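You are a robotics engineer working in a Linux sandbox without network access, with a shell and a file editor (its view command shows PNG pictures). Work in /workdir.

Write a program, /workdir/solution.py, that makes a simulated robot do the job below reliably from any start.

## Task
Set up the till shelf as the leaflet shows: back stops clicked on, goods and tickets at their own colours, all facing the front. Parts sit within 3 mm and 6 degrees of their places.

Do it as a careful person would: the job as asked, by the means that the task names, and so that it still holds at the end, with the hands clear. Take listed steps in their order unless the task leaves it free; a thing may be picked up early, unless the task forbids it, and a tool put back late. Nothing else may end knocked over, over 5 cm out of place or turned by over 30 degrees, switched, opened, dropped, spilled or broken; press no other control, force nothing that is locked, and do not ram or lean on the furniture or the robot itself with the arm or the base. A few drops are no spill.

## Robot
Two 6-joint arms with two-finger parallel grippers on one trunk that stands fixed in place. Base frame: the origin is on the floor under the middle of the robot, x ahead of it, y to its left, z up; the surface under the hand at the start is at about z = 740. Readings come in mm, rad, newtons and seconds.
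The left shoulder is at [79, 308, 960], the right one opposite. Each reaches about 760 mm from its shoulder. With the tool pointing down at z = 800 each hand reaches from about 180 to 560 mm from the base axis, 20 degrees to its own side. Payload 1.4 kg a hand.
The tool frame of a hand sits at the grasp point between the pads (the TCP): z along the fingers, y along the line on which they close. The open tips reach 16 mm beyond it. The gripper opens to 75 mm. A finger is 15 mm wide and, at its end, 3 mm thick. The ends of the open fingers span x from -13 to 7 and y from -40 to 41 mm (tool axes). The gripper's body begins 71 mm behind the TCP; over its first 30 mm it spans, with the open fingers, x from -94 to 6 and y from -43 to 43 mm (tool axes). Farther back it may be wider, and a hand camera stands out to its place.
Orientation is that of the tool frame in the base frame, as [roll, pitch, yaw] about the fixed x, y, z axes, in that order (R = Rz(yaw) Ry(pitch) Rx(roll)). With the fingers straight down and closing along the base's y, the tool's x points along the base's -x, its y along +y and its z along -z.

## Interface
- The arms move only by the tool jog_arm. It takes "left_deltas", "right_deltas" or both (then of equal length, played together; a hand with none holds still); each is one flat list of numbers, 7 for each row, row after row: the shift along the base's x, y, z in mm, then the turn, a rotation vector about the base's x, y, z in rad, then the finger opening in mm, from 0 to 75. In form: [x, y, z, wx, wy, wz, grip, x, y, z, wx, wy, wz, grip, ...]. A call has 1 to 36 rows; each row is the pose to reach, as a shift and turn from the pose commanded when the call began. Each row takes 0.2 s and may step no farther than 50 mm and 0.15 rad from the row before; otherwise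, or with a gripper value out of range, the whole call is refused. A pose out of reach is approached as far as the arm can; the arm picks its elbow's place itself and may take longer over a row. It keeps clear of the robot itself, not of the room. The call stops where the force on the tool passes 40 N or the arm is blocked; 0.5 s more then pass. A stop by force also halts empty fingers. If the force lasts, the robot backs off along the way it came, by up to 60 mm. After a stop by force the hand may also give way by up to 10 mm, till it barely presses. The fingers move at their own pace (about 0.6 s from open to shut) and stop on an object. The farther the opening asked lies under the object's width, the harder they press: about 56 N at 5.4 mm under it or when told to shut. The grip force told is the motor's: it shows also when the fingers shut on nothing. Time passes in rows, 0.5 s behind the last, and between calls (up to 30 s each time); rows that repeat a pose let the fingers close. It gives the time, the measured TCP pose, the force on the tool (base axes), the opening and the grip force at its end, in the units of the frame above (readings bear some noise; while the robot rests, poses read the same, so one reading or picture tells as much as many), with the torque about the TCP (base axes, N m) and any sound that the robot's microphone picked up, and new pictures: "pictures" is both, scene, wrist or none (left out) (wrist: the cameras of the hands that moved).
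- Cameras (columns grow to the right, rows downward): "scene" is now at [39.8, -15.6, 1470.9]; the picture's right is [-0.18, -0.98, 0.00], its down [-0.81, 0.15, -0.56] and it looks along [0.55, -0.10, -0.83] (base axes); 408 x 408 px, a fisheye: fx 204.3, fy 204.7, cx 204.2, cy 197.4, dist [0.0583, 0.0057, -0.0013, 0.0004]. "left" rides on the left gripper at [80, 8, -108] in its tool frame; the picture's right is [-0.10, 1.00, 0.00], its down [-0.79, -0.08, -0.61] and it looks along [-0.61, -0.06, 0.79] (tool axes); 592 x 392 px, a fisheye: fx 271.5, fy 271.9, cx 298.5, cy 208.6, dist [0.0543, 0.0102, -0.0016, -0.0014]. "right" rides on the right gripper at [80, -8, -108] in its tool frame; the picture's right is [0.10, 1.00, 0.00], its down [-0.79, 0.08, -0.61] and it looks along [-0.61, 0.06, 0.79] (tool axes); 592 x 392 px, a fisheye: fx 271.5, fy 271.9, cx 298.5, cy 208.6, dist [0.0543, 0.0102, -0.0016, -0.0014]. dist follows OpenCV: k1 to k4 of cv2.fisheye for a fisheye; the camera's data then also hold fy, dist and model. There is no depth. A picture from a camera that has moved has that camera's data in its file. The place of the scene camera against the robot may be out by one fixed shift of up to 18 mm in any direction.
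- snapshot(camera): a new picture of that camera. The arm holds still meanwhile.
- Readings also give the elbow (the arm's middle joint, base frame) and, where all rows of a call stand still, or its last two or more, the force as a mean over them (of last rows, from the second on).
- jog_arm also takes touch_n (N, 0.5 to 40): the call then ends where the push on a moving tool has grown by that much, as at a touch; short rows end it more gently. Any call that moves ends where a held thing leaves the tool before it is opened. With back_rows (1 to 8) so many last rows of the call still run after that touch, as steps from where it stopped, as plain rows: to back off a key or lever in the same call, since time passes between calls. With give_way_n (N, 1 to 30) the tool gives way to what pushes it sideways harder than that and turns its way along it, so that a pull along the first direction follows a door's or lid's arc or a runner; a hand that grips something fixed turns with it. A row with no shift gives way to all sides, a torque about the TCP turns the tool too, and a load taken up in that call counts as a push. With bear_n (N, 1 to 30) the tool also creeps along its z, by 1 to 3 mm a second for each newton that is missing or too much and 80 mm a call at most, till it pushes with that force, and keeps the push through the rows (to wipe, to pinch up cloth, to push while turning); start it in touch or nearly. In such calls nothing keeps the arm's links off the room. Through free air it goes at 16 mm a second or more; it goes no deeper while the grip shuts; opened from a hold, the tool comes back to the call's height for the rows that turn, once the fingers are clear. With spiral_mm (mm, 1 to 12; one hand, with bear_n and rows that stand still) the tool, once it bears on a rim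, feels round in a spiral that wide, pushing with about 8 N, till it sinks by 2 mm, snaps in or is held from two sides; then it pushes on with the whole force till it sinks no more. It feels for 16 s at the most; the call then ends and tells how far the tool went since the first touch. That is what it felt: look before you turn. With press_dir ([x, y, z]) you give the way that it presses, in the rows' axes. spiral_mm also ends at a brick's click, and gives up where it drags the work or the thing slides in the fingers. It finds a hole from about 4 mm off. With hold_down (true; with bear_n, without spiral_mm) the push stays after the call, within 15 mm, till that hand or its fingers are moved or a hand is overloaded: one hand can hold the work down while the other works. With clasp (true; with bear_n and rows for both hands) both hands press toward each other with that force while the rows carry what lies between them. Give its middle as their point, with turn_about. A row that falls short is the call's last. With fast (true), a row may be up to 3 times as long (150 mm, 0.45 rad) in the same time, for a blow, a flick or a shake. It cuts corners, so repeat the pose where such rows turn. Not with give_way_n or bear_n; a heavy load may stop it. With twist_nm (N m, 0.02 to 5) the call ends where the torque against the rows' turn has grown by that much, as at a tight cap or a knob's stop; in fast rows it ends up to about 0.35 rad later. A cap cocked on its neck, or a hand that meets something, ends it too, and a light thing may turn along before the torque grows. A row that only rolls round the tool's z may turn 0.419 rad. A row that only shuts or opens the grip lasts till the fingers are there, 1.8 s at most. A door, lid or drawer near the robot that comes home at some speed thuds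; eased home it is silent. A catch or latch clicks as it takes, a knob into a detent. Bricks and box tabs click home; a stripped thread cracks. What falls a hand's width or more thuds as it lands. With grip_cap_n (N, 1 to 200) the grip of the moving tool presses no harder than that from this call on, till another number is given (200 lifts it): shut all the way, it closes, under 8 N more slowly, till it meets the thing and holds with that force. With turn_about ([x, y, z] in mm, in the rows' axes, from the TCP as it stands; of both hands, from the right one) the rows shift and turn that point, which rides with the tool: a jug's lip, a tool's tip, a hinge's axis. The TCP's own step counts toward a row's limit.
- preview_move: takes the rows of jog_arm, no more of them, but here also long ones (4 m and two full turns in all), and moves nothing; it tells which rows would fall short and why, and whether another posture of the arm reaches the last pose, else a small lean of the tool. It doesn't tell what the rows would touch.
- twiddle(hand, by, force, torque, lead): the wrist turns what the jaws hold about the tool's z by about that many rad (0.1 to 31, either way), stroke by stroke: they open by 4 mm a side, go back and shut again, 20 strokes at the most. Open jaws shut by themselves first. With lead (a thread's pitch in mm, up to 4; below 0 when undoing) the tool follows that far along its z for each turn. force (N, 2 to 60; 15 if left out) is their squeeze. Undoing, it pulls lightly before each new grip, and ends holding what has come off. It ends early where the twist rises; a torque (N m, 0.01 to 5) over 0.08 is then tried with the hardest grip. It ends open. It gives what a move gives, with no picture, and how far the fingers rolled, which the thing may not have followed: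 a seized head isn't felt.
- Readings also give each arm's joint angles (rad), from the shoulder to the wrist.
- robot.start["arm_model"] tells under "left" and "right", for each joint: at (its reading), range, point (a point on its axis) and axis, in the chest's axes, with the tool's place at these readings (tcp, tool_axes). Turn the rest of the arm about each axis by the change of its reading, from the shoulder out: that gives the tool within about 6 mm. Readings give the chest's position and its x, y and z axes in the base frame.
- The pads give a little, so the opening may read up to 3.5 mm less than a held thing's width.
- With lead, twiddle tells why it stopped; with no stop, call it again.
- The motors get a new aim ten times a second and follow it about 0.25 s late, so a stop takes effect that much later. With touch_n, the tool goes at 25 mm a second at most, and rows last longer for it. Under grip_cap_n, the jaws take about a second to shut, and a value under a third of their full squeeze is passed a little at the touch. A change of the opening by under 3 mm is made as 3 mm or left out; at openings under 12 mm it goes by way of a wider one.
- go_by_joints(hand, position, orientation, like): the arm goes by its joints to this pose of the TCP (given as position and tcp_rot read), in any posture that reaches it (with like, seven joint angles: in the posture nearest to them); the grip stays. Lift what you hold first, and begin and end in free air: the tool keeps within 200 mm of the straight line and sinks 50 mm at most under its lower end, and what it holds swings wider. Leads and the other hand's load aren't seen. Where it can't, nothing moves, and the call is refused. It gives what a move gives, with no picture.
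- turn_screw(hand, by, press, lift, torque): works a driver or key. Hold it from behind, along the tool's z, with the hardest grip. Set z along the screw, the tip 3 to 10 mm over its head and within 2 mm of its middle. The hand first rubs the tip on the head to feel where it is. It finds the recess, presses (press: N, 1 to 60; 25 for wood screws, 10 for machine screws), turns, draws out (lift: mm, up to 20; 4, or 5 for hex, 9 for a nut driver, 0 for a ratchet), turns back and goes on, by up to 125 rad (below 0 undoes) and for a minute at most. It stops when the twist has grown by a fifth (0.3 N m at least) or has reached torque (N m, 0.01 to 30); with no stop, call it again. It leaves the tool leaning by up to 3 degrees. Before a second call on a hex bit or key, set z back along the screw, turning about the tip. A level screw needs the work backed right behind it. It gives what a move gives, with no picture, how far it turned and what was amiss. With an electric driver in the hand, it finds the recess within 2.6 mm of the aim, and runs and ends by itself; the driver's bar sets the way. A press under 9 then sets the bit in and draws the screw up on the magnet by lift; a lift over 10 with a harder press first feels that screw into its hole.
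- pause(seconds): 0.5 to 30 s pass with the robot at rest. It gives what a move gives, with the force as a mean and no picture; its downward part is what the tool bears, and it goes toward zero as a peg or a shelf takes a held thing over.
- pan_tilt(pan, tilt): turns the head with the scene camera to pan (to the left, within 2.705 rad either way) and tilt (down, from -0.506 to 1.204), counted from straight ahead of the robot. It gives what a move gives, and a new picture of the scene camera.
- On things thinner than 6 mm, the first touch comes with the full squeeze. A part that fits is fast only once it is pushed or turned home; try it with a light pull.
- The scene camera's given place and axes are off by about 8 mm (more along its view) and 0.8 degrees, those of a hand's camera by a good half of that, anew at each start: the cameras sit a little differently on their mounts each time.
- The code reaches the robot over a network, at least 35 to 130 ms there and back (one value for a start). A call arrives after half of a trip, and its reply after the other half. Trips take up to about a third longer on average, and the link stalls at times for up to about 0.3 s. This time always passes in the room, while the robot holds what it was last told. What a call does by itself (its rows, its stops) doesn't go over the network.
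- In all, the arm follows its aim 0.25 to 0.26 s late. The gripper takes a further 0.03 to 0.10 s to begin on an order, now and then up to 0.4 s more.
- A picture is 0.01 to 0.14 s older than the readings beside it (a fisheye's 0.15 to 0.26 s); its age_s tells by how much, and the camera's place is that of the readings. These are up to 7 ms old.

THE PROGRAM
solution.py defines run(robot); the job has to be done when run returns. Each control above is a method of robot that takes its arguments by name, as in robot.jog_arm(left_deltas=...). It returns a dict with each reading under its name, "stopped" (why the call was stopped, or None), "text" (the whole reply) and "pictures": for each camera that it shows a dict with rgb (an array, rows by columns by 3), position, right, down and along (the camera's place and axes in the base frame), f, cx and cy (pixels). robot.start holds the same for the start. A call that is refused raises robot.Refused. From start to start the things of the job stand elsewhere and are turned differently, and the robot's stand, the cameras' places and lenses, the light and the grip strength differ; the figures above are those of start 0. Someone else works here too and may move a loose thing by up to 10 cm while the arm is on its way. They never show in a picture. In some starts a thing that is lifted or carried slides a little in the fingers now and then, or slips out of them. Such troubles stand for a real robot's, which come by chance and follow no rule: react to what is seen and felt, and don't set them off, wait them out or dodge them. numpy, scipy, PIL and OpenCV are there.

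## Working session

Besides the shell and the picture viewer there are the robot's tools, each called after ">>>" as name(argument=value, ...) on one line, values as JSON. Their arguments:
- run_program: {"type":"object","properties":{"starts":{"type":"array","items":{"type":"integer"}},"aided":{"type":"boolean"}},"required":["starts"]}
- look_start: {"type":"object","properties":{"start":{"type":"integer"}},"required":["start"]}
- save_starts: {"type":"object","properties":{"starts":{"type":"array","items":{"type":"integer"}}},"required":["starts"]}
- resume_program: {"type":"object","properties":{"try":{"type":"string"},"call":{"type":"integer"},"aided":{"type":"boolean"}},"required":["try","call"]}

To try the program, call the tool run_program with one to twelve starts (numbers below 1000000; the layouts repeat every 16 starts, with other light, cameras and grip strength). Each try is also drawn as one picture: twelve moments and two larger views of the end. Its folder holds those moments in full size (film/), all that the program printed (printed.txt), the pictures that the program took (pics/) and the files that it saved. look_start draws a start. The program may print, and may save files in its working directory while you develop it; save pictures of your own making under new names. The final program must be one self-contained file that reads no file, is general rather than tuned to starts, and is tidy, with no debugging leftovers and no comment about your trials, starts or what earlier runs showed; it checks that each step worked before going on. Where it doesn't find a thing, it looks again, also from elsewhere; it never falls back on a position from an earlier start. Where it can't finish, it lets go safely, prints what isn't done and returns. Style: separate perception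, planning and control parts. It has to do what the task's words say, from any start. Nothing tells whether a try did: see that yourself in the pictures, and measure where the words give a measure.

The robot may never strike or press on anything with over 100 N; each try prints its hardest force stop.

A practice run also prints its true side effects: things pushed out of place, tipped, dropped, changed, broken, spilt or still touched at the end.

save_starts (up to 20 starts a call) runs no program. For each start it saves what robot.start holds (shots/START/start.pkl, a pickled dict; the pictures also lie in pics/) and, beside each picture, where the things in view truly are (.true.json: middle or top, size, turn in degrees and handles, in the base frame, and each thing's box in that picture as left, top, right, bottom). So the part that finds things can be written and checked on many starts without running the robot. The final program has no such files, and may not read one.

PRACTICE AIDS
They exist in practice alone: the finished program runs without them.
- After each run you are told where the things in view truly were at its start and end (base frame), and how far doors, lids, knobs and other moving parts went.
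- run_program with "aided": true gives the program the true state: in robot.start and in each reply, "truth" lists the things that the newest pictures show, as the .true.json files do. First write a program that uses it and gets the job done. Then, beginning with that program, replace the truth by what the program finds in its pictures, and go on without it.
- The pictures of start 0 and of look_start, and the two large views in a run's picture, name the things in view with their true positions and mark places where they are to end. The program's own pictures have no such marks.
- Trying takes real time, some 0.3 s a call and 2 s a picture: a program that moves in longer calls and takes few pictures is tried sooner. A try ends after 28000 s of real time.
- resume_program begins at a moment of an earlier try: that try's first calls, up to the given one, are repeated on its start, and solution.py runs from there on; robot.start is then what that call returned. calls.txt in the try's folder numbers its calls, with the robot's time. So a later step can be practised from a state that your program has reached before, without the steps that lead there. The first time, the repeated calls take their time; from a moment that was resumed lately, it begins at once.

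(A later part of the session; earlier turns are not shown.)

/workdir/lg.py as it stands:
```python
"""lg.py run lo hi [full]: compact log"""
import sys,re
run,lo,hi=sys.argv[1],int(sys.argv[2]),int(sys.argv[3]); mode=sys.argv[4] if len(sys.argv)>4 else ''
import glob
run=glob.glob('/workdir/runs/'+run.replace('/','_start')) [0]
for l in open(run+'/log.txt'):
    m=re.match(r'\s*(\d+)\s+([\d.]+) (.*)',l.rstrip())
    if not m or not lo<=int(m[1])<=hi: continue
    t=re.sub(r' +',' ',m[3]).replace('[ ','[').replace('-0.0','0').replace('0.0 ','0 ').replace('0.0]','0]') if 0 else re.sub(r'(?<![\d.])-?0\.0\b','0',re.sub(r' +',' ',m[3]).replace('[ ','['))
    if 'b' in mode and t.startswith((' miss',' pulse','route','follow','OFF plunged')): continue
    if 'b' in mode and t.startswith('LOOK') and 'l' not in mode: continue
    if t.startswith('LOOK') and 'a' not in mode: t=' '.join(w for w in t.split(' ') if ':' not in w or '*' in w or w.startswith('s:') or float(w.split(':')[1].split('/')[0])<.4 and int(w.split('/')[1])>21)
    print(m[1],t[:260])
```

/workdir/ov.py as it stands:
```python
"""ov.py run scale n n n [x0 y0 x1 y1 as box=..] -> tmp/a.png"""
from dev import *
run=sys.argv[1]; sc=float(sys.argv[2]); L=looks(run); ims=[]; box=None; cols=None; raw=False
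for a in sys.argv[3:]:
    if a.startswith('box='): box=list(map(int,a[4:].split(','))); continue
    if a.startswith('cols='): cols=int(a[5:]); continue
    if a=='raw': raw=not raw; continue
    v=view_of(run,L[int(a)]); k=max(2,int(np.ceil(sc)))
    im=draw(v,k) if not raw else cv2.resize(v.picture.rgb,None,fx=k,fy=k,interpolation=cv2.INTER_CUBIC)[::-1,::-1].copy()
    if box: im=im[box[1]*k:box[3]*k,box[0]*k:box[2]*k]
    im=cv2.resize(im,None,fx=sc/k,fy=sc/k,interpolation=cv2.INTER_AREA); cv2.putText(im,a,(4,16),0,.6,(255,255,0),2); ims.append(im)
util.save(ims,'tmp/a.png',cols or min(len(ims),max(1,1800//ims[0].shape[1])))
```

```bash
cd /workdir && for s in 0 5; do echo == $s; grep -E "PLAN|SETBACK|RETRY|DROPPED|hunt|SOUGHT|OFF left|!!|Traceback" runs/030_start$s/log.txt | grep -v "deltas must" | cut -c1-175 | uniq -f2 | head -70; done
```

```text
== 0
   5    5.9 PLAN blue box [ 618.0 -237.0  740.0] yaw -30 -> rear blue box [509.0 -31.0] yaw -1 right tilt 40 yaw 0 cost 10.0
   7   16.9 PLAN blue box [ 623.0 -244.0  740.0] yaw -25 -> rear blue box [509.0 -31.0] yaw -1 right tilt 40 yaw 0 cost 10.4
   9   21.5 PLAN blue box [ 623.0 -244.0  740.0] yaw -24 -> rear blue box [509.0 -31.0] yaw -1 right tilt 40 yaw 0 cost 11.0
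  16   37.0 !! ['stopped in row 20 (right hand): the held thing left the tool; the commanded pose is now the measured one']
  16   37.0 SETBACK the right arm was stopped: stopped in row 20 (right hand): the held thing left the tool; the commanded pose is now the measured one
  22   48.0 hunt blue box [504.0 -93.3]
  28   65.2 hunt blue box [505.2 -98.0]
  34   83.2 hunt blue box [503.8 -96.2]
  36   87.9 hunt blue box (560, -330)
  38   96.1 hunt blue box (560, -80)
  40  102.3 hunt blue box (560, 150)
  45  121.0 PLAN blue box [ 424.0 -377.0  740.0] yaw -1 -> rear blue box [509.0 -31.0] yaw -1 right tilt 35 yaw 0 cost 14.8
  48  136.6 PLAN blue box [ 420.0 -377.0  740.0] yaw -8 -> rear blue box [509.0 -31.0] yaw -1 right tilt 35 yaw 0 cost 8.8
  61  159.1 RETRY the blue box has turned in the fingers
  70  169.9 SOUGHT blue box [-0.1  0.0  0.0] [0.0 0.1 0.1] support 0.94 -> 0.94
  70  169.9 RETRY the blue box has turned in the fingers
  79  180.9 SOUGHT blue box [-0.1  0.1  0.0] [0.1 0.1 0.2] support 0.96 -> 0.96
  79  180.9 RETRY the blue box has turned in the fingers
  79  180.9 SETBACK the blue box has turned in the fingers
  91  197.6 PLAN blue box [ 589.0 -478.0  740.0] yaw 25 -> rear blue box [509.0 -31.0] yaw -1 right tilt 45 yaw 0 cost 13.5
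  93  201.8 PLAN blue box [ 590.0 -478.0  740.0] yaw 25 -> rear blue box [509.0 -31.0] yaw -1 right tilt 45 yaw 0 cost 13.7
 107  223.6 SOUGHT blue box [-0.2  0.1  0.0] [0.1 0.2 0.4] support 0.94 -> 0.96
 107  223.6 RETRY the blue box has turned in the fingers
 116  234.0 SOUGHT blue box [-0.2  0.1  0.0] [0.1 0.1 0.4] support 0.86 -> 0.87
 116  234.0 RETRY the blue box has turned in the fingers
 126  246.2 SOUGHT blue box [-0.1  0.1  0.0] [0.1 0.0 0.3] support 0.92 -> 0.91
 126  246.2 RETRY the blue box has turned in the fingers
 126  246.2 SETBACK the blue box has turned in the fingers
 142  265.7 PLAN blue box [ 587.0 -482.0  740.0] yaw 25 -> rear blue box [509.0 -31.0] yaw -1 right tilt 45 yaw 0 cost 13.8
 144  270.6 PLAN blue box [ 587.0 -481.0  740.0] yaw 26 -> rear blue box [509.0 -31.0] yaw -1 right tilt 45 yaw 0 cost 13.8
 157  291.0 RETRY the blue box has turned in the fingers
 166  301.3 SOUGHT blue box [-0.3  0.1  0.0] [0.1 0.3 0.6] support 0.93 -> 0.95
 166  301.3 RETRY the blue box has turned in the fingers
 175  311.7 SOUGHT blue box [-0.4  0.2  0.0] [0.2 0.1 0.8] support 0.89 -> 0.91
 175  311.7 RETRY the blue box has turned in the fingers
 175  311.7 SETBACK the blue box has turned in the fingers
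 187  327.8 PLAN green bottle [ 449.0 -229.0  740.0] yaw -19 -> rear green bottle [ 511.0 -108.0] yaw -1 right tilt 25 yaw 0 cost 4.9
 189  333.4 PLAN green bottle [ 451.0 -230.0  740.0] yaw -19 -> rear green bottle [ 511.0 -108.0] yaw -1 right tilt 25 yaw 0 cost 4.9
 196  346.8 DROPPED green bottle [ 350.0 -240.0] [ 0.2 -0.7  0.7]
 196  346.8 SETBACK dropped on purpose
 202  356.0 hunt green bottle [ 388.2 -234.0]
 204  360.2 PLAN green bottle [ 368.0 -211.0  759.0] top [0.6, -0.8, -0.0] -> desk [ 371.0 -259.0] top [-0.3, 0.9, -0.0] right tilt 120 yaw -15 cost 32.2
 206  367.9 PLAN green bottle [ 368.0 -211.0  760.0] top [0.6, -0.8, -0.0] -> desk [ 371.0 -259.0] top [-0.3, 0.9, -0.0] right tilt 120 yaw -15 cost 33.4
 216  389.7 PLAN green bottle [ 368.0 -262.0  759.0] top [-0.4, 0.9, 0.0] -> desk [ 350.0 -240.0] yaw 0 right tilt 45 yaw -15 cost 15.3
 218  395.4 PLAN green bottle [ 369.0 -261.0  758.0] top [-0.4, 0.9, 0.0] -> desk [ 350.0 -240.0] yaw 0 right tilt 45 yaw -15 cost 20.6
 237  427.2 PLAN green bottle [ 526.0 -367.0  740.0] yaw -19 -> rear green bottle [ 511.0 -108.0] yaw -1 right tilt 25 yaw 0 cost 4.9
 239  432.4 PLAN green bottle [ 525.0 -367.0  740.0] yaw -16 -> rear green bottle [ 511.0 -108.0] yaw -1 right tilt 25 yaw 0 cost 4.9
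 275  477.7 OFF left rear green bottle [-0.9  1.2 -0.0] [-0.0 -0.0 -0.9] T err [ 0.7  0.3 -0.9] yaw -1/-1 tilt 0/0
 275  477.7 PLAN pink bottle [ 625.0 -361.0  740.0] yaw -13 -> rear pink bottle [531.0  38.0] yaw -1 right tilt 40 yaw 24 cost 7.7
 277  482.3 PLAN pink bottle [ 624.0 -359.0  740.0] yaw -13 -> rear pink bottle [531.0  38.0] yaw -1 right tilt 40 yaw 24 cost 7.8
 283  499.2 DROPPED pink bottle [350.0 400.0] [-0.0 -0.7  0.7]
 283  499.2 SETBACK dropped on purpose
 289  510.6 hunt pink bottle [322.5 399.0]
 291  514.0 PLAN pink bottle [316.0 447.0 767.0] top [0.1, -1.0, -0.0] -> desk [350.0 640.0] yaw -45 left tilt 50 yaw 165 cost 25.7
 293  522.8 PLAN pink bottle [316.0 448.0 762.0] top [0.1, -1.0, 0.0] -> desk [390.0 520.0] yaw -45 left tilt 45 yaw 165 cost 18.1
 309  552.4 hunt pink bottle [321.0 401.4]
 311  555.8 PLAN pink bottle [317.0 450.0 763.0] top [0.1, -1.0, -0.0] -> desk [390.0 520.0] yaw 0 left tilt 45 yaw 120 cost 12.8
 313  564.3 PLAN pink bottle [316.0 451.0 762.0] top [0.1, -1.0, 0.0] -> desk [350.0 600.0] yaw 0 left tilt 45 yaw 120 cost 12.9
== 5
  11   13.4 PLAN blue box [476.0  44.0 740.0] yaw 15 -> rear blue box [465.0 333.0] yaw 0 left tilt 20 yaw 0 cost 6.0
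  13   21.4 PLAN blue box [477.0  47.0 740.0] yaw 21 -> rear blue box [465.0 333.0] yaw 0 left tilt 25 yaw 0 cost 6.5
  15   26.2 PLAN blue box [476.0  48.0 740.0] yaw 21 -> rear blue box [465.0 333.0] yaw 0 left tilt 25 yaw 0 cost 6.7
  21   38.2 DROPPED blue box [510.0 -80.0] [-0.7 -0.1  0.7]
  21   38.2 SETBACK dropped on purpose
  27   49.0 hunt blue box [481.7 -83.7]
  31   58.2 PLAN blue box [543.0 -79.0 761.0] top [-1.0, -0.1, 0.0] -> desk [ 350.0 -120.0] yaw -45 right tilt 30 yaw 180 cost 29.9
  33   65.8 PLAN blue box [540.0 -77.0 758.0] top [-1.0, -0.1, 0.0] -> desk [350.0   0.0] yaw -45 right tilt 35 yaw 180 cost 19.3
  35   73.6 SOUGHT blue box [-174.7  -30.4   -0.0] [  3.2   1.2 178.8] support 0.11 -> 0.61
  35   73.6 SETBACK the blue box has been moved
  36   81.5 PLAN blue box [ 365.0 -108.0  758.0] top [1.0, 0.1, -0.0] -> desk [410.0 -95.0] top [-0.3, 0.9, 0.0] right tilt 90 yaw 180 cost 10.9
  38   88.4 PLAN blue box [ 366.0 -111.0  759.0] top [1.0, 0.1, 0.0] -> desk [390.0   0.0] yaw -90 right tilt 85 yaw 180 cost 27.4
  43  103.5 SETBACK the fingers missed the blue box
  44  105.5 PLAN blue box [ 366.0 -111.0  759.0] top [1.0, 0.1, 0.0] -> desk [390.0   0.0] yaw -90 right tilt 85 yaw 180 cost 29.9
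  46  107.9 PLAN blue box [ 367.0 -111.0  758.0] top [1.0, 0.1, 0.0] -> desk [390.0   0.0] yaw -90 right tilt 85 yaw 180 cost 27.3
  53  124.4 SETBACK the fingers missed the blue box
  54  126.4 PLAN green bottle [299.0 221.0 740.0] yaw 26 -> rear green bottle [469.0 256.0] yaw 0 left tilt 20 yaw 0 cost 10.3
  57  136.5 PLAN green bottle [300.0 220.0 740.0] yaw 26 -> rear green bottle [469.0 256.0] yaw 0 left tilt 20 yaw 0 cost 4.3
  63  150.9 DROPPED green bottle [ 470.0 -240.0] [-0.7  0.3  0.7]
  63  150.9 SETBACK dropped on purpose
  69  162.0 hunt green bottle [ 456.0 -249.3]
  71  165.9 PLAN green bottle [ 506.0 -270.0  759.0] top [-0.9, 0.4, 0.0] -> desk [ 350.0 -440.0] yaw 45 right tilt 50 yaw -165 cost 43.5
  73  172.1 PLAN green bottle [ 505.0 -269.0  758.0] top [-0.9, 0.4, 0.0] -> desk [ 350.0 -440.0] yaw 45 right tilt 50 yaw -165 cost 53.2
  93  203.3 PLAN green bottle [397.0 142.0 740.0] yaw -11 -> rear green bottle [469.0 256.0] yaw 0 left tilt 20 yaw 0 cost 10.3
  96  220.0 PLAN green bottle [396.0 142.0 740.0] yaw -13 -> rear green bottle [469.0 256.0] yaw 0 left tilt 20 yaw 0 cost 4.3
 100  226.6 !! ['stopped in row 5 (left hand): the held thing left the tool; the commanded pose is now the measured one']
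 100  226.6 SETBACK the left arm was stopped: stopped in row 5 (left hand): the held thing left the tool; the commanded pose is now the measured one
 106  236.0 hunt green bottle [420.5 144.9]
 108  240.5 PLAN green bottle [ 350.0 -443.0  740.0] yaw 44 -> desk [390.0  40.0] yaw 0 right tilt 20 yaw 0 cost 55.6
 111  265.5 PLAN green bottle [ 351.0 -443.0  740.0] yaw 42 -> desk [430.0  40.0] yaw 0 right tilt 20 yaw 0 cost 54.5
 115  272.9 RETRY there is no clear route
 115  272.9 SETBACK there is no clear route
 123  299.3 SOUGHT green bottle [81.9 84.0 -0.0] [ -0.0   0.0 -41.2] support 0.00 -> 0.91
 128  304.9 SOUGHT green bottle [ 44.6 -18.6   2.1] [-55.1 -58.6 -77.8] support 0.07 -> 0.81
 128  304.9 PLAN pink bottle [485.0 170.0 740.0] yaw -8 -> rear pink bottle [486.0 403.0] yaw 0 left tilt 20 yaw 0 cost 7.4
 131  314.8 PLAN pink bottle [485.0 169.0 740.0] yaw -8 -> rear pink bottle [486.0 403.0] yaw 0 left tilt 20 yaw 0 cost 1.4
 137  326.4 DROPPED pink bottle [510.0 120.0] [-0.7 -0.3  0.7]
 137  326.4 SETBACK dropped on purpose
 143  336.0 hunt pink bottle [505.1 134.0]
 145  340.6 PLAN pink bottle [546.0 147.0 762.0] top [-1.0, -0.3, 0.0] -> desk [390.0  80.0] yaw 45 left tilt 40 yaw -165 cost 14.2
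 147  347.6 PLAN pink bottle [552.0 148.0 765.0] top [-1.0, -0.3, 0.0] -> desk [390.0 120.0] yaw 45 left tilt 40 yaw -165 cost 14.4
 164  374.2 PLAN pink bottle [389.0 125.0 740.0] yaw 46 -> rear pink bottle [486.0 403.0] yaw 0 left tilt 20 yaw 0 cost 1.4
 166  378.7 PLAN pink bottle [390.0 127.0 740.0] yaw 40 -> rear pink bottle [486.0 403.0] yaw 0 left tilt 20 yaw 0 cost 1.4
 197  415.0 OFF left rear pink bottle [-0.5  0.2 -0.0] [-0.0 -0.0 -0.1] T err [ 0.2  0.1 -0.4] yaw -0/-1 tilt 0/0
 197  415.0 PLAN blue box [ 366.0 -108.0  759.0] top [1.0, 0.1, 0.0] -> desk [410.0 -95.0] top [-0.3, 0.9, 0.0] right tilt 90 yaw 180 cost 10.9
 200  425.8 PLAN blue box [ 367.0 -112.0  758.0] top [1.0, 0.1, 0.0] -> desk [350.0   0.0] yaw -90 right tilt 85 yaw 180 cost 25.4
 205  439.4 SETBACK the fingers missed the blue box
 206  441.4 PLAN blue box [ 366.0 -112.0  758.0] top [1.0, 0.1, 0.0] -> desk [410.0 -95.0] top [-0.3, 0.9, 0.0] right tilt 90 yaw 180 cost 10.9
 208  445.5 PLAN blue box [ 367.0 -112.0  758.0] top [1.0, 0.1, 0.0] -> desk [350.0   0.0] yaw -90 right tilt 85 yaw 180 cost 25.7
 214  460.3 SETBACK the fingers missed the blue box
 215  462.2 PLAN blue box [ 366.0 -112.0  758.0] top [1.0, 0.1, 0.0] -> desk [410.0 -95.0] top [-0.3, 0.9, 0.0] right tilt 90 yaw 180 cost 10.9
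 217  466.4 PLAN blue box [ 366.0 -112.0  759.0] top [1.0, 0.1, 0.0] -> desk [350.0   0.0] yaw -90 right tilt 85 yaw 180 cost 25.6
 222  480.1 SETBACK the fingers missed the blue box
 223  482.1 PLAN blue box [ 366.0 -112.0  759.0] top [1.0, 0.1, 0.0] -> desk [410.0 -95.0] top [-0.3, 0.9, 0.0] right tilt 90 yaw 180 cost 10.9
 225  486.2 PLAN blue box [ 366.0 -112.0  759.0] top [1.0, 0.1, 0.0] -> desk [350.0   0.0] yaw -90 right tilt 85 yaw 180 cost 25.6
 231  501.1 SETBACK the fingers missed the blue box
 232  503.1 PLAN green bottle [ 472.0 -378.0  744.0] top [-0.0, 1.0, 0.3] -> desk [350.0 120.0] yaw -45 right tilt 65 yaw 165 cost 32.1
 234  508.2 PLAN green bottle [ 472.0 -379.0  743.0] top [-0.0, 1.0, 0.3] -> desk [ 350.0 -480.0] yaw 45 right tilt 35 yaw -165 cost 18.4
 236  516.2 PLAN green bottle [ 471.0 -380.0  745.0] top [-0.0, 1.0, 0.3] -> desk [ 350.0 -480.0] yaw 45 right tilt 35 yaw -165 cost 18.6
 247  538.3 SOUGHT green bottle [-1.0 -0.3 -2.0] [-0.1  0.4  0.9] support 0.53 -> 0.71
 257  547.1 PLAN green bottle [ 350.0 -480.0  740.0] yaw 50 -> desk [390.0  40.0] yaw 0 right tilt 20 yaw 0 cost 54.5
 259  555.4 SOUGHT green bottle [-0.2  0.1 -0.0] [ -0.0   0.0 179.9] support 0.47 -> 0.71
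 259  555.4 PLAN green bottle [ 350.0 -481.0  740.0] yaw -130 -> desk [ 350.0 -480.0] yaw 0 right tilt 0 yaw 75 cost 2.0
 261  562.8 PLAN green bottle [ 351.0 -481.0  740.0] yaw -129 -> desk [ 350.0 -480.0] yaw 0 right tilt 0 yaw 75 cost 2.0
 279  588.9 PLAN green bottle [ 348.0 -482.0  740.0] yaw 1 -> rear green bottle [469.0 256.0] yaw 0 right tilt 55 yaw 36 cost 26.3
 281  592.9 PLAN green bottle [ 348.0 -481.0  740.0] yaw 2 -> rear green bottle [469.0 256.0] yaw 0 right tilt 55 yaw 36 cost 26.3
 365  695.6 OFF left rear green bottle [ 0.7  1.0 -0.0] [ 0.0 -0.0 -0.9] T err [ 0.3  0.1 -0.9] yaw -1/-1 tilt 0/0
 365  695.6 PLAN blue box [ 369.0 -115.0  755.0] top [1.0, 0.1, -0.0] -> desk [370.0 -95.0] top [-0.3, 0.9, 0.0] right tilt 90 yaw 180 cost 9.9
 367  702.1 PLAN blue box [ 367.0 -113.0  757.0] top [1.0, 0.1, 0.0] -> desk [350.0   0.0] yaw -90 right tilt 85 yaw 180 cost 24.9
 374  717.8 SETBACK the fingers missed the blue box
```

```bash
cd /workdir && python lg.py 030/5 27 44 l | cut -c1-200 | grep -v "^.* route"; python ov.py runs/030_start5 1 cols=3 29 33 35 38 40 46
```

```text
27 hunt blue box [481.7 -83.7]
28 follow r 20 rows, short [-5 15 -10 9 -15 0] [1 1 -1 -1 1 -1] mm [3.6 -3.5 -4.8] open 75.0
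29 LOOK r tool [-1.1 21.5 -4.0] [-2.7 -0.4 3.2] s:0.79/176
30 follow r 11 rows, short [-3 -4 3 -6 1 2] [-1 -1 1 -1 1 -1] mm [0.9 -0.4 0.6] open 75.0
31 LOOK r tool [-4.7 -1.2 4.2] [0.2 -0.6 -0.1]
31  locate blue box [484.0 -85.0 761.0] -> [483.7 -84.6 761.2] top [-0.99, -0.11, 0.01] back [0.01, 0, 1.0] support 0.93/72 col 0.88
31  locate blue box [464.0 -95.0 778.0] -> [463.7 -94.8 778.5] top [-0.81, -0.31, 0.49] back [0.5, 0.07, 0.86] support 0.42/63 col 0.91
31  locate blue box [484.0 -85.0 761.0] -> [484.2 -84.9 761.3] top [-0.99, -0.11, 0.01] back [0.01, 0, 1.0] support 0.93/72 col 0.88
31  locate blue box [496.0 -84.0 762.0] -> [495.9 -83.6 761.9] top [0.94, 0.21, -0.27] back [0.29, -0.06, 0.96] support 0.55/80 col 0.86
31  locate blue box [471.0 309.0 757.0] -> [470.5 309.1 757.2] top [-1.0, 0.02, -0.02] back [-0.02, 0, 1.0] support 0.59/37 col 0.56
31  locate blue box [485.0 312.0 756.0] -> [485.3 311.7 756.0] top [1.0, -0.01, 0] back [0, 0, 1.0] support 0.44/32 col 0.56
31 PLAN blue box [543.0 -79.0 761.0] top [-1.0, -0.1, 0] -> desk [350.0 -120.0] yaw -45 right tilt 30 yaw 180 cost 29.9
32 follow r 12 rows, short [1 5 5 -18 -3 0] [1 1 1 -1 -1 1] mm [0.5 0.2 0.1] open 71.9
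33  locate blue box [482.0 -83.0 759.0] -> [481.7 -83.1 758.6] top [-1.0, -0.09, 0] back [0, 0, 1.0] support 0.78/87 col 0.89
33  locate blue box [507.0 -83.0 755.0] -> [507.4 -82.8 754.5] top [0.99, 0.05, -0.09] back [0.09, 0.02, 1.0] support 0.76/86 col 0.94
33  locate blue box [478.0 -77.0 758.0] -> [478.3 -77.2 758.1] top [-0.94, -0.34, 0.07] back [0.09, -0.05, 1.0] support 0.68/103 col 0.93
33  locate blue box [507.0 -75.0 754.0] -> [507.4 -74.8 754.2] top [0.98, 0.19, -0.09] back [0.09, -0.01, 1.0] support 0.80/85 col 0.94
33  locate blue box [438.0 -96.0 772.0] -> [438.1 -96.0 771.9] top [-0.97, -0.2, 0.13] back [0.13, 0, 0.99] support 0.42/106 col 0.69
33  locate blue box [434.0 -83.0 771.0] -> [433.5 -83.5 771.3] top [-0.98, -0.05, 0.19] back [0.19, 0.02, 0.98] support 0.51/109 col 0.65
33  locate blue box [451.0 -89.0 766.0] -> [450.6 -89.4 766.4] top [-0.95, -0.27, 0.14] back [0.15, -0.02, 0.99] support 0.43/98 col 0.79
33  locate blue box [506.0 -86.0 755.0] -> [506.3 -85.9 755.1] top [1.0, -0.01, -0.09] back [0.09, 0.03, 1.0] support 0.71/104 col 0.95
33  locate blue box [508.0 -81.0 759.0] -> [508.2 -80.6 758.6] top [1.0, 0.09, -0.01] back [-0.01, 0, -1.0] support 0.53/133 col 0.89
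33  locate blue box [504.0 -68.0 755.0] -> [504.0 -68.2 755.2] top [0.94, 0.34, -0.08] back [0.1, -0.06, 0.99] support 0.62/95 col 0.94
33  locate blue box [508.0 -76.0 754.0] -> [507.5 -75.6 753.9] top [-0.87, -0.49, 0.06] back [-0.1, 0.06, -0.99] support 0.49/68 col 0.90
33 LOOK r tool [-0.6 -1.1 -3.3] [-0.4 -0.1 0.2] s:0.31/24 bb*:0.77/88 col 0.89 T err [-2.8 0.2 0.6] tilt 90/90
33 PLAN blue box [540.0 -77.0 758.0] top [-1.0, -0.1, 0] -> desk [350.0 0] yaw -45 right tilt 35 yaw 180 cost 19.3
34 follow r 8 rows, short [-1 13 13 13 4 7] [-1 1 -1 -1 1 -1] mm [-8.0 -5.1 -10.5] open 71.9
35  locate blue box [398.0 -106.0 758.0] -> [397.8 -105.6 757.6] top [-1.0, -0.07, 0] back [0, 0, 1.0] support 0.52/226 col 0.91
35  locate blue box [424.0 -103.0 757.0] -> [424.2 -103.5 757.3] top [1.0, 0.08, -0.02] back [0.02, 0, 1.0] support 0.63/219 col 0.92
35  locate blue box [424.0 -103.0 758.0] -> [424.0 -103.1 757.8] top [1.0, 0.09, -0.01] back [-0.01, 0, -1.0] support 0.45/311 col 0.93
35  locate blue box [424.0 -104.0 756.0] -> [424.1 -103.8 756.1] top [1.0, 0.07, -0.04] back [0.04, 0.01, 1.0] support 0.62/221 col 0.94
35  locate blue box [424.0 -103.0 757.0] -> [424.0 -103.4 757.4] top [1.0, 0.08, -0.02] back [-0.02, 0, -1.0] support 0.42/311 col 0.93
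35  locate blue box [432.0 -125.0 754.0] -> [431.9 -125.1 753.8] top [-1.0, -0.07, 0.01] back [-0.01, 0, -1.0] support 0.41/185 col 0.94
35 SOUGHT blue box [-174.7 -30.4 0] [3.2 1.2 178.8] support 0.11 -> 0.61
35 LOOK r tool [0.4 0.4 -0.3] [0.2 -0.1 0.1] s:0.61/24 bb*:0.64/220 col 0.92 T err [25.4 4.3 -0.7] tilt 91/90
35 SETBACK the blue box has been moved
36 follow r 5 rows, short [3 -2 5 5 -3 -1] [1 -1 1 1 -1 1] mm [-2.5 -1.1 -1.6] open 71.9
36 PLAN blue box [365.0 -108.0 758.0] top [1.0, 0.1, 0] -> desk [410.0 -95.0] top [-0.3, 0.9, 0] right tilt 90 yaw 180 cost 10.9
37 follow r 12 rows, short [0 3 4 6 1 2] [-1 1 -1 1 1 -1] mm [-2.7 -0.7 -1.7] open 71.9
38  locate blue box [410.0 -108.0 760.0] -> [410.2 -107.6 760.0] top [1.0, 0.1, 0.01] back [0.01, -0.01, -1.0] support 0.41/156 col 0.69
38 LOOK r tool [0.8 -0.9 2.0] [0 -0.2 -0.4] s:1.00/45 bb*:0.45/115 col 0.29 T err [26.3 1.6 2.0] tilt 89/90
38 PLAN blue box [366.0 -111.0 759.0] top [1.0, 0.1, 0] -> desk [390.0 0] yaw -90 right tilt 85 yaw 180 cost 27.4
39 follow r 8 rows, short [-3 8 -7 1 -1 2] [-1 1 1 -1 1 -1] mm [1.0 -1.1 -2.0] open 71.9
40  locate blue box [395.0 -108.0 799.0] -> [395.3 -108.3 798.7] top [0, 0, 1.0] back [0.1, -1.0, 0] support 0.53/139 col 0.44
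40  locate blue box [412.0 -107.0 760.0] -> [411.7 -107.5 759.6] top [0.99, 0.08, 0.07] back [0.08, -0.05, -1.0] support 0.46/217 col 0.71
40 LOOK r tool [0.7 -1.3 -0.3] [0 0 -0.2] s:1.00/35 bb*:0.54/157 col 0.38 T err [26.1 1.6 1.7] tilt 89/90
40  miss [-1.2 -0.2 0.1 -0.1 -0.1 -0.3]
41  pulse [0 0 8 -10 -1 8] -> [1 2 9 -11 -3 13]
41  miss [0.4 0 0.2 0.2 -0.1 -0.2]
42 grip 0 -> 0 N 0.2 None
43 grip 72.0 -> 71.9 N 0 None
43 SETBACK the fingers missed the blue box
44 follow r 5 rows, short [-2 -2 4 3 1 0] [0 -1 -1 1 0 0] mm [-1.1 -1.1 0.3] open 71.9
44 PLAN blue box [366.0 -111.0 759.0] top [1.0, 0.1, 0] -> desk [390.0 0] yaw -90 right tilt 85 yaw 180 cost 29.9
```

View /workdir/tmp/a.png

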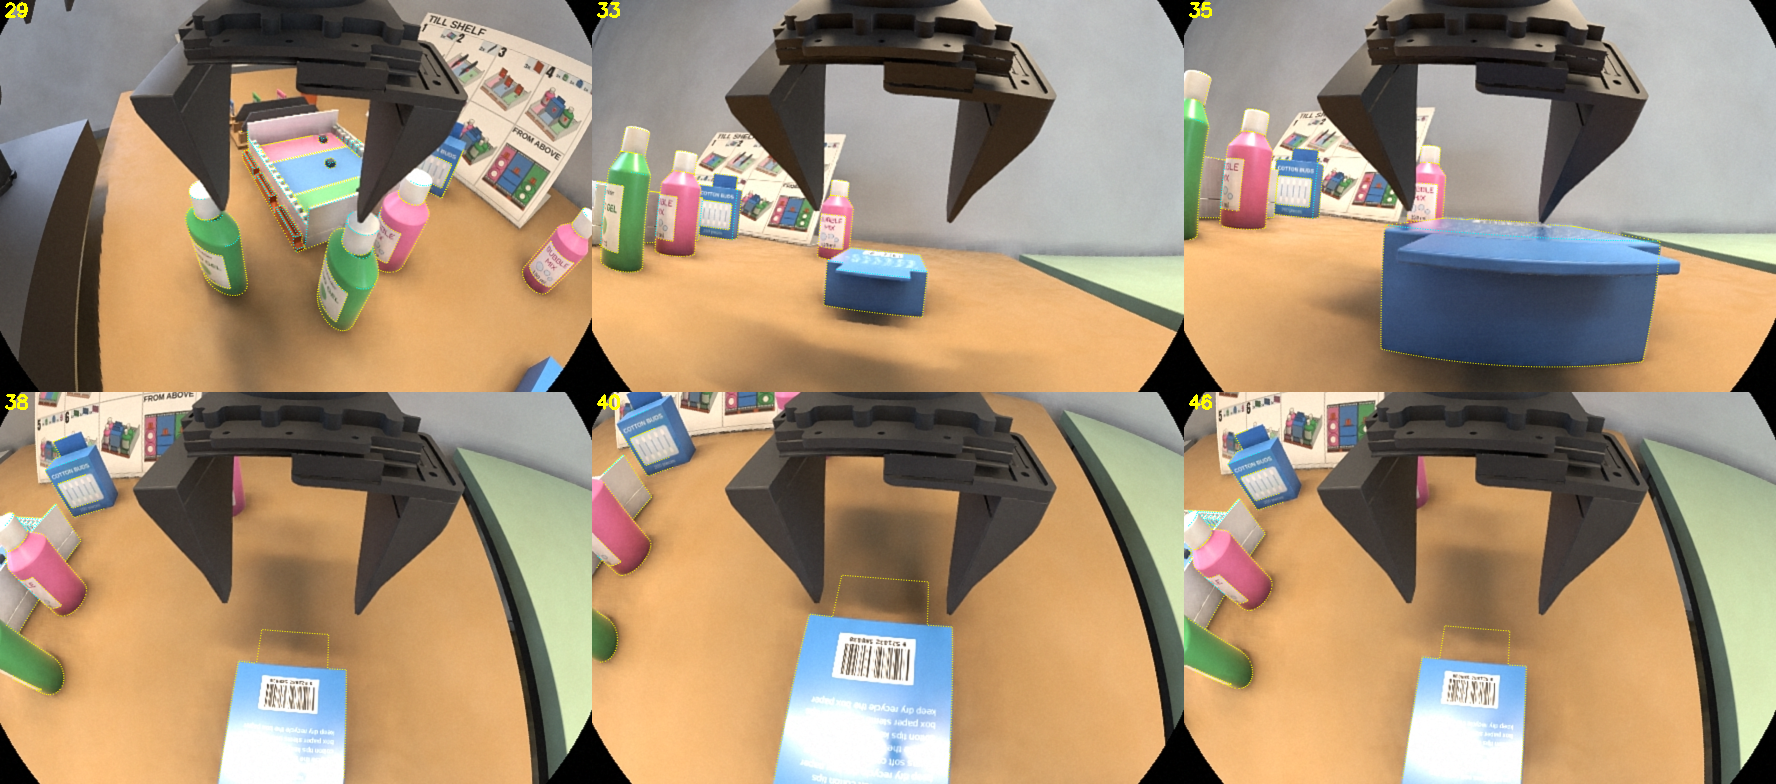

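```bash
cd /workdir; ls; wc -l src/*.py; cat build.py; cat devtail.py
```

```text
build.py
bundle.py
dev.py
devtail.py
exp1.py
exp10.py
exp11.py
exp12.py
exp13.py
exp14.py
exp15.py
exp2.py
exp3.py
exp4.py
exp5.py
exp6.py
exp7.py
exp8.py
exp9.py
explore_head.py
kin.py
kin0.py
lg.py
models0.py
mont.py
ov.py
parts0.py
pics
runs
shots
show_truth.py
solution.py
src
start0
tmp
util.py
   178 src/a_geometry.py
    95 src/b_models.py
   150 src/b_models2.py
   173 src/c_vision.py
   259 src/c_vision2.py
   210 src/c_vision3.py
   104 src/d_kinematics.py
   284 src/e_planning.py
   262 src/f_control.py
   431 src/g_job.py
  2146 total
"""build.py [final] [NAME=value ...]: writes solution.py (dev build unless 'final')."""
import glob,sys,re
def source(final=False,settings=()):
    s='\n\n\n'.join(open(f).read().strip('\n') for f in sorted(glob.glob('/workdir/src/*.py')))+'\n'
    if final: return ''.join(l for l in s.splitlines(True) if not l.rstrip().endswith('# dev'))
    return s+'\n\n'+open('/workdir/devtail.py').read()+''.join(x+'\n' for x in settings)
if __name__=='__main__':
    a=sys.argv[1:]
    open('/workdir/solution.py','w').write(source('final' in a,[x for x in a if x!='final']))
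import os, pickle, time, traceback
ONLY = None; LIMIT = 1400
_T0 = time.time(); _LOG = []; _NOW = [0.0]; _N = [0]
np.set_printoptions(precision=1, suppress=True, linewidth=200, floatmode='fixed')
def skipped(goal):
    return ONLY is not None and not any(w in goal.name for w in ONLY)
def _w(*a):
    with open('log.txt', 'a') as f: print('%4d %6.1f' % (_N[0], _NOW[0]), *a, file=f)
def _tw(t): return '%s %s' % (np.array(t[:3]), np.array(t[3:]) / DEG)
def _overlay(view, name):
    sc = 2; pic = view.picture; im = cv2.resize(pic.rgb, None, fx=sc, fy=sc, interpolation=cv2.INTER_CUBIC)
    for t in view.traced():
        o = view.outline(t, 4); px, _ = o.seen(pic, inverse(view.camera) @ t.place)
        for q, cr in zip(px, o.before == o.behind):
            cv2.circle(im, tuple(np.rint(((q + .5) * sc - .5) * 16).astype(int)), 10, (0, 255, 255) if cr else (255, 0, 0) if view.lacks(t) else (255, 255, 0), -1, cv2.LINE_AA, 4)
    cv2.imwrite(name, im[::-1, ::-1, ::-1])
_TRUE = {}; _JOB = []
_NAMES = {'green bottle': 'hand gel bottle', 'pink bottle': 'bubble mix bottle', 'blue box': 'cotton bud box', 'back stop': 'back stop', 'divider': 'shelf divider', **{c + ' ticket': c + ' price ticket' for c in ('pink', 'blue', 'green')}}
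def _truth(part):
    if 'shelf' not in _TRUE or not _JOB: return ''
    s = _TRUE['shelf']; S = upright(s['centre'][0], s['centre'][1], 740, (s['yaw'] + 90) * DEG) @ pose((6.0, 0, 0))
    mine = inverse(_JOB[0].bench.shelf.place) @ part.place; c = apply(mine, part.model.centre)
    same = [(apply(inverse(S), t['centre']), t) for t in _TRUE['all'] if t['name'] == _NAMES[part.name]]
    if not same: return 'T none'
    p, t = min(same, key=lambda e: norm(e[0] - c))
    if lies(mine) or t['tilt'] > 15: return 'T err %s tilt %.0f/%.0f' % (c - p, lean_of(mine) / DEG, t['tilt'])
    return 'T err %s yaw %.0f/%.0f tilt %.0f/%.0f' % (c - p, yaw_of(mine) / DEG, t['yaw'] - s['yaw'], lean_of(mine) / DEG, t['tilt'])
def log(what, *a):
    if what == 'send':
        arm, aims, r = a; _LOG.append(('send', _N[0], arm.side, np.array(aims), arm.joints, r['stopped'], r[arm.side + '_contact_force'], arm.weight))
    elif what == 'follow':
        arm, joints, heading = a; _LOG.append(('follow', _N[0], arm.side, joints, heading, arm.joints, arm.weight, arm.sliding_trim.copy()))
        _w('follow', arm.side[0], len(joints) - 1, 'rows, short', np.rint((joints[-1] - arm.joints) * 1000).astype(int), heading, 'mm', arm.model.tool(joints[-1])[:3, 3] - arm.tool()[:3, 3], 'open %.1f' % arm.opening)
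    elif what == 'pulse':
        arm, want, got, lead = a; _LOG.append(('pulse', _N[0], arm.side, want, got, lead, arm.joints, arm.weight))
        _w('   pulse', np.rint(want * 1000).astype(int), '->', np.rint(got * 1000).astype(int))
    elif what == 'settle': _w('  miss', a[1])
    elif what == 'grip': _w('grip', a[0].asked_opening, '->', a[0].opening, 'N', a[1][a[0].side + '_gripper_force'], a[1]['stopped'])
    elif what == 'look':
        arm, view, cam, focus = a; tool0 = cam @ inverse(arm.model.mount); tool1 = view.camera @ inverse(arm.model.mount)
        s = ' '.join('%s:%.2f/%d' % (''.join(w[0] for w in t.name.split()) + ('*' if t is focus or t is arm.load else ''), view.support[t], view.count[t]) for t in view.count if view.count[t] > 10)
        _w('LOOK', arm.side[0], 'tool', _tw(difference(tool1, tool0)), ('grip ' + _tw(difference(arm.load.place, tool1 @ arm.grip))) if arm.load else '', s, 'col %.2f ' % view.colour_fit(arm.load or focus) + _truth(arm.load or focus) if (arm.load or focus) in view.things else '')
        _LOG.append(('truth', _N[0], _TRUE.get('all')))
        _LOG.append(('look', _N[0], arm.side, arm.joints, arm.opening, arm.model.mount, cam, view.doubt, view.camera, view.doubt_left, arm.grip if arm.load else None, [(t.name, t.place, t.spread, t in view.riders) for t in view.things], arm.weight))
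    elif what == 'route': _w('route', a[0].side, None if a[1] is None else [np.rint(a[0].model.tool(v)[:3, 3]).astype(int).tolist() for v in a[1]])
    elif what == 'plan':
        t = a[0]; z = t.grasp[:3, 2]; _st = lambda p: 'top %s' % p[:3, 2].round(1).tolist() if lies(p) else 'yaw %.0f' % (yaw_of(p) / DEG); _w('PLAN', t.part.name, np.rint(t.part.place[:3, 3]), _st(t.part.place), '->', t.goal.name, np.rint(t.goal.place[:2, 3]), _st(t.goal.place), t.arm.side, 'tilt %.0f yaw %.0f cost %.1f' % (np.arccos(-z[2]) / DEG, np.arctan2(z[1], z[0]) / DEG, t.cost))
    elif what == 'survey':
        _JOB[:] = a[:1]
        if a[0].bench: _w('survey', a[0].bench.shelf.place[:2, 3], '%.1f' % (yaw_of(a[0].bench.shelf.place) / DEG), [(p.name, *np.rint(p.place[:2, 3]).astype(int).tolist()) for p in a[0].bench.parts])
    elif what == 'offset': _w('OFF', a[0], a[1].name, _tw(a[1].offset_of(a[2])), _truth(a[2]) if a[0] not in ('plunged',) else '')
    elif what == 'located':
        p, spot, v = a
        if v.shows(p): _w('  locate', p.name, np.rint(spot), '->', p.middle(), 'top', p.place[:3, 2].round(2).tolist(), 'back', p.place[:3, 0].round(2).tolist(), 'support %.2f/%d col %.2f' % (v.support.get(p, -1), v.count.get(p, 0), v.colour_fit(p)))
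    elif what == 'sought':
        if a[4]: _w('SOUGHT', a[0].name, _tw(difference(a[0].place, a[1])), 'support %.2f -> %.2f' % (a[2].support.get(a[0], -1), a[3].support[a[0]]))
    else: _w(what, *a)
class _Counted:
    def __init__(self, robot): self._r = robot; self.start = robot.start; self.Refused = robot.Refused
    def __getattr__(self, name):
        f = getattr(self._r, name)
        def call(**kw):
            if _NOW[0] > LIMIT or time.time() - _T0 > 7000: raise RuntimeError('dev limit')
            _N[0] += 1; r = f(**kw)
            if 'time_s' in r: _NOW[0] = r['time_s']
            if r.get('truth'):
                _TRUE['all'] = r['truth']
                for t in r['truth']:
                    if t['name'] == 'till shelf': _TRUE['shelf'] = t
            odd = [l for l in r.get('text', '').split('\n') if l and not l.startswith(('left_', 'right_', 'time', 'chest', 'head', 'left joints allow', 'right joints allow', 'stops so far', 'mean force'))]
            odd = [l[:300] for l in odd if 'truth' not in l]
            if odd and name != 'snapshot' and name != 'pan_tilt': _w('!!', odd)
            return r
        return call
_run = run
def run(robot):
    try: _run(_Counted(robot))
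    except Exception: _w(traceback.format_exc()); print(traceback.format_exc()[-200:])
    pickle.dump(_LOG, open('log.pkl', 'wb')); print('wall %.0f s, sim %.0f s, calls %d' % (time.time() - _T0, _NOW[0], _N[0]))
```

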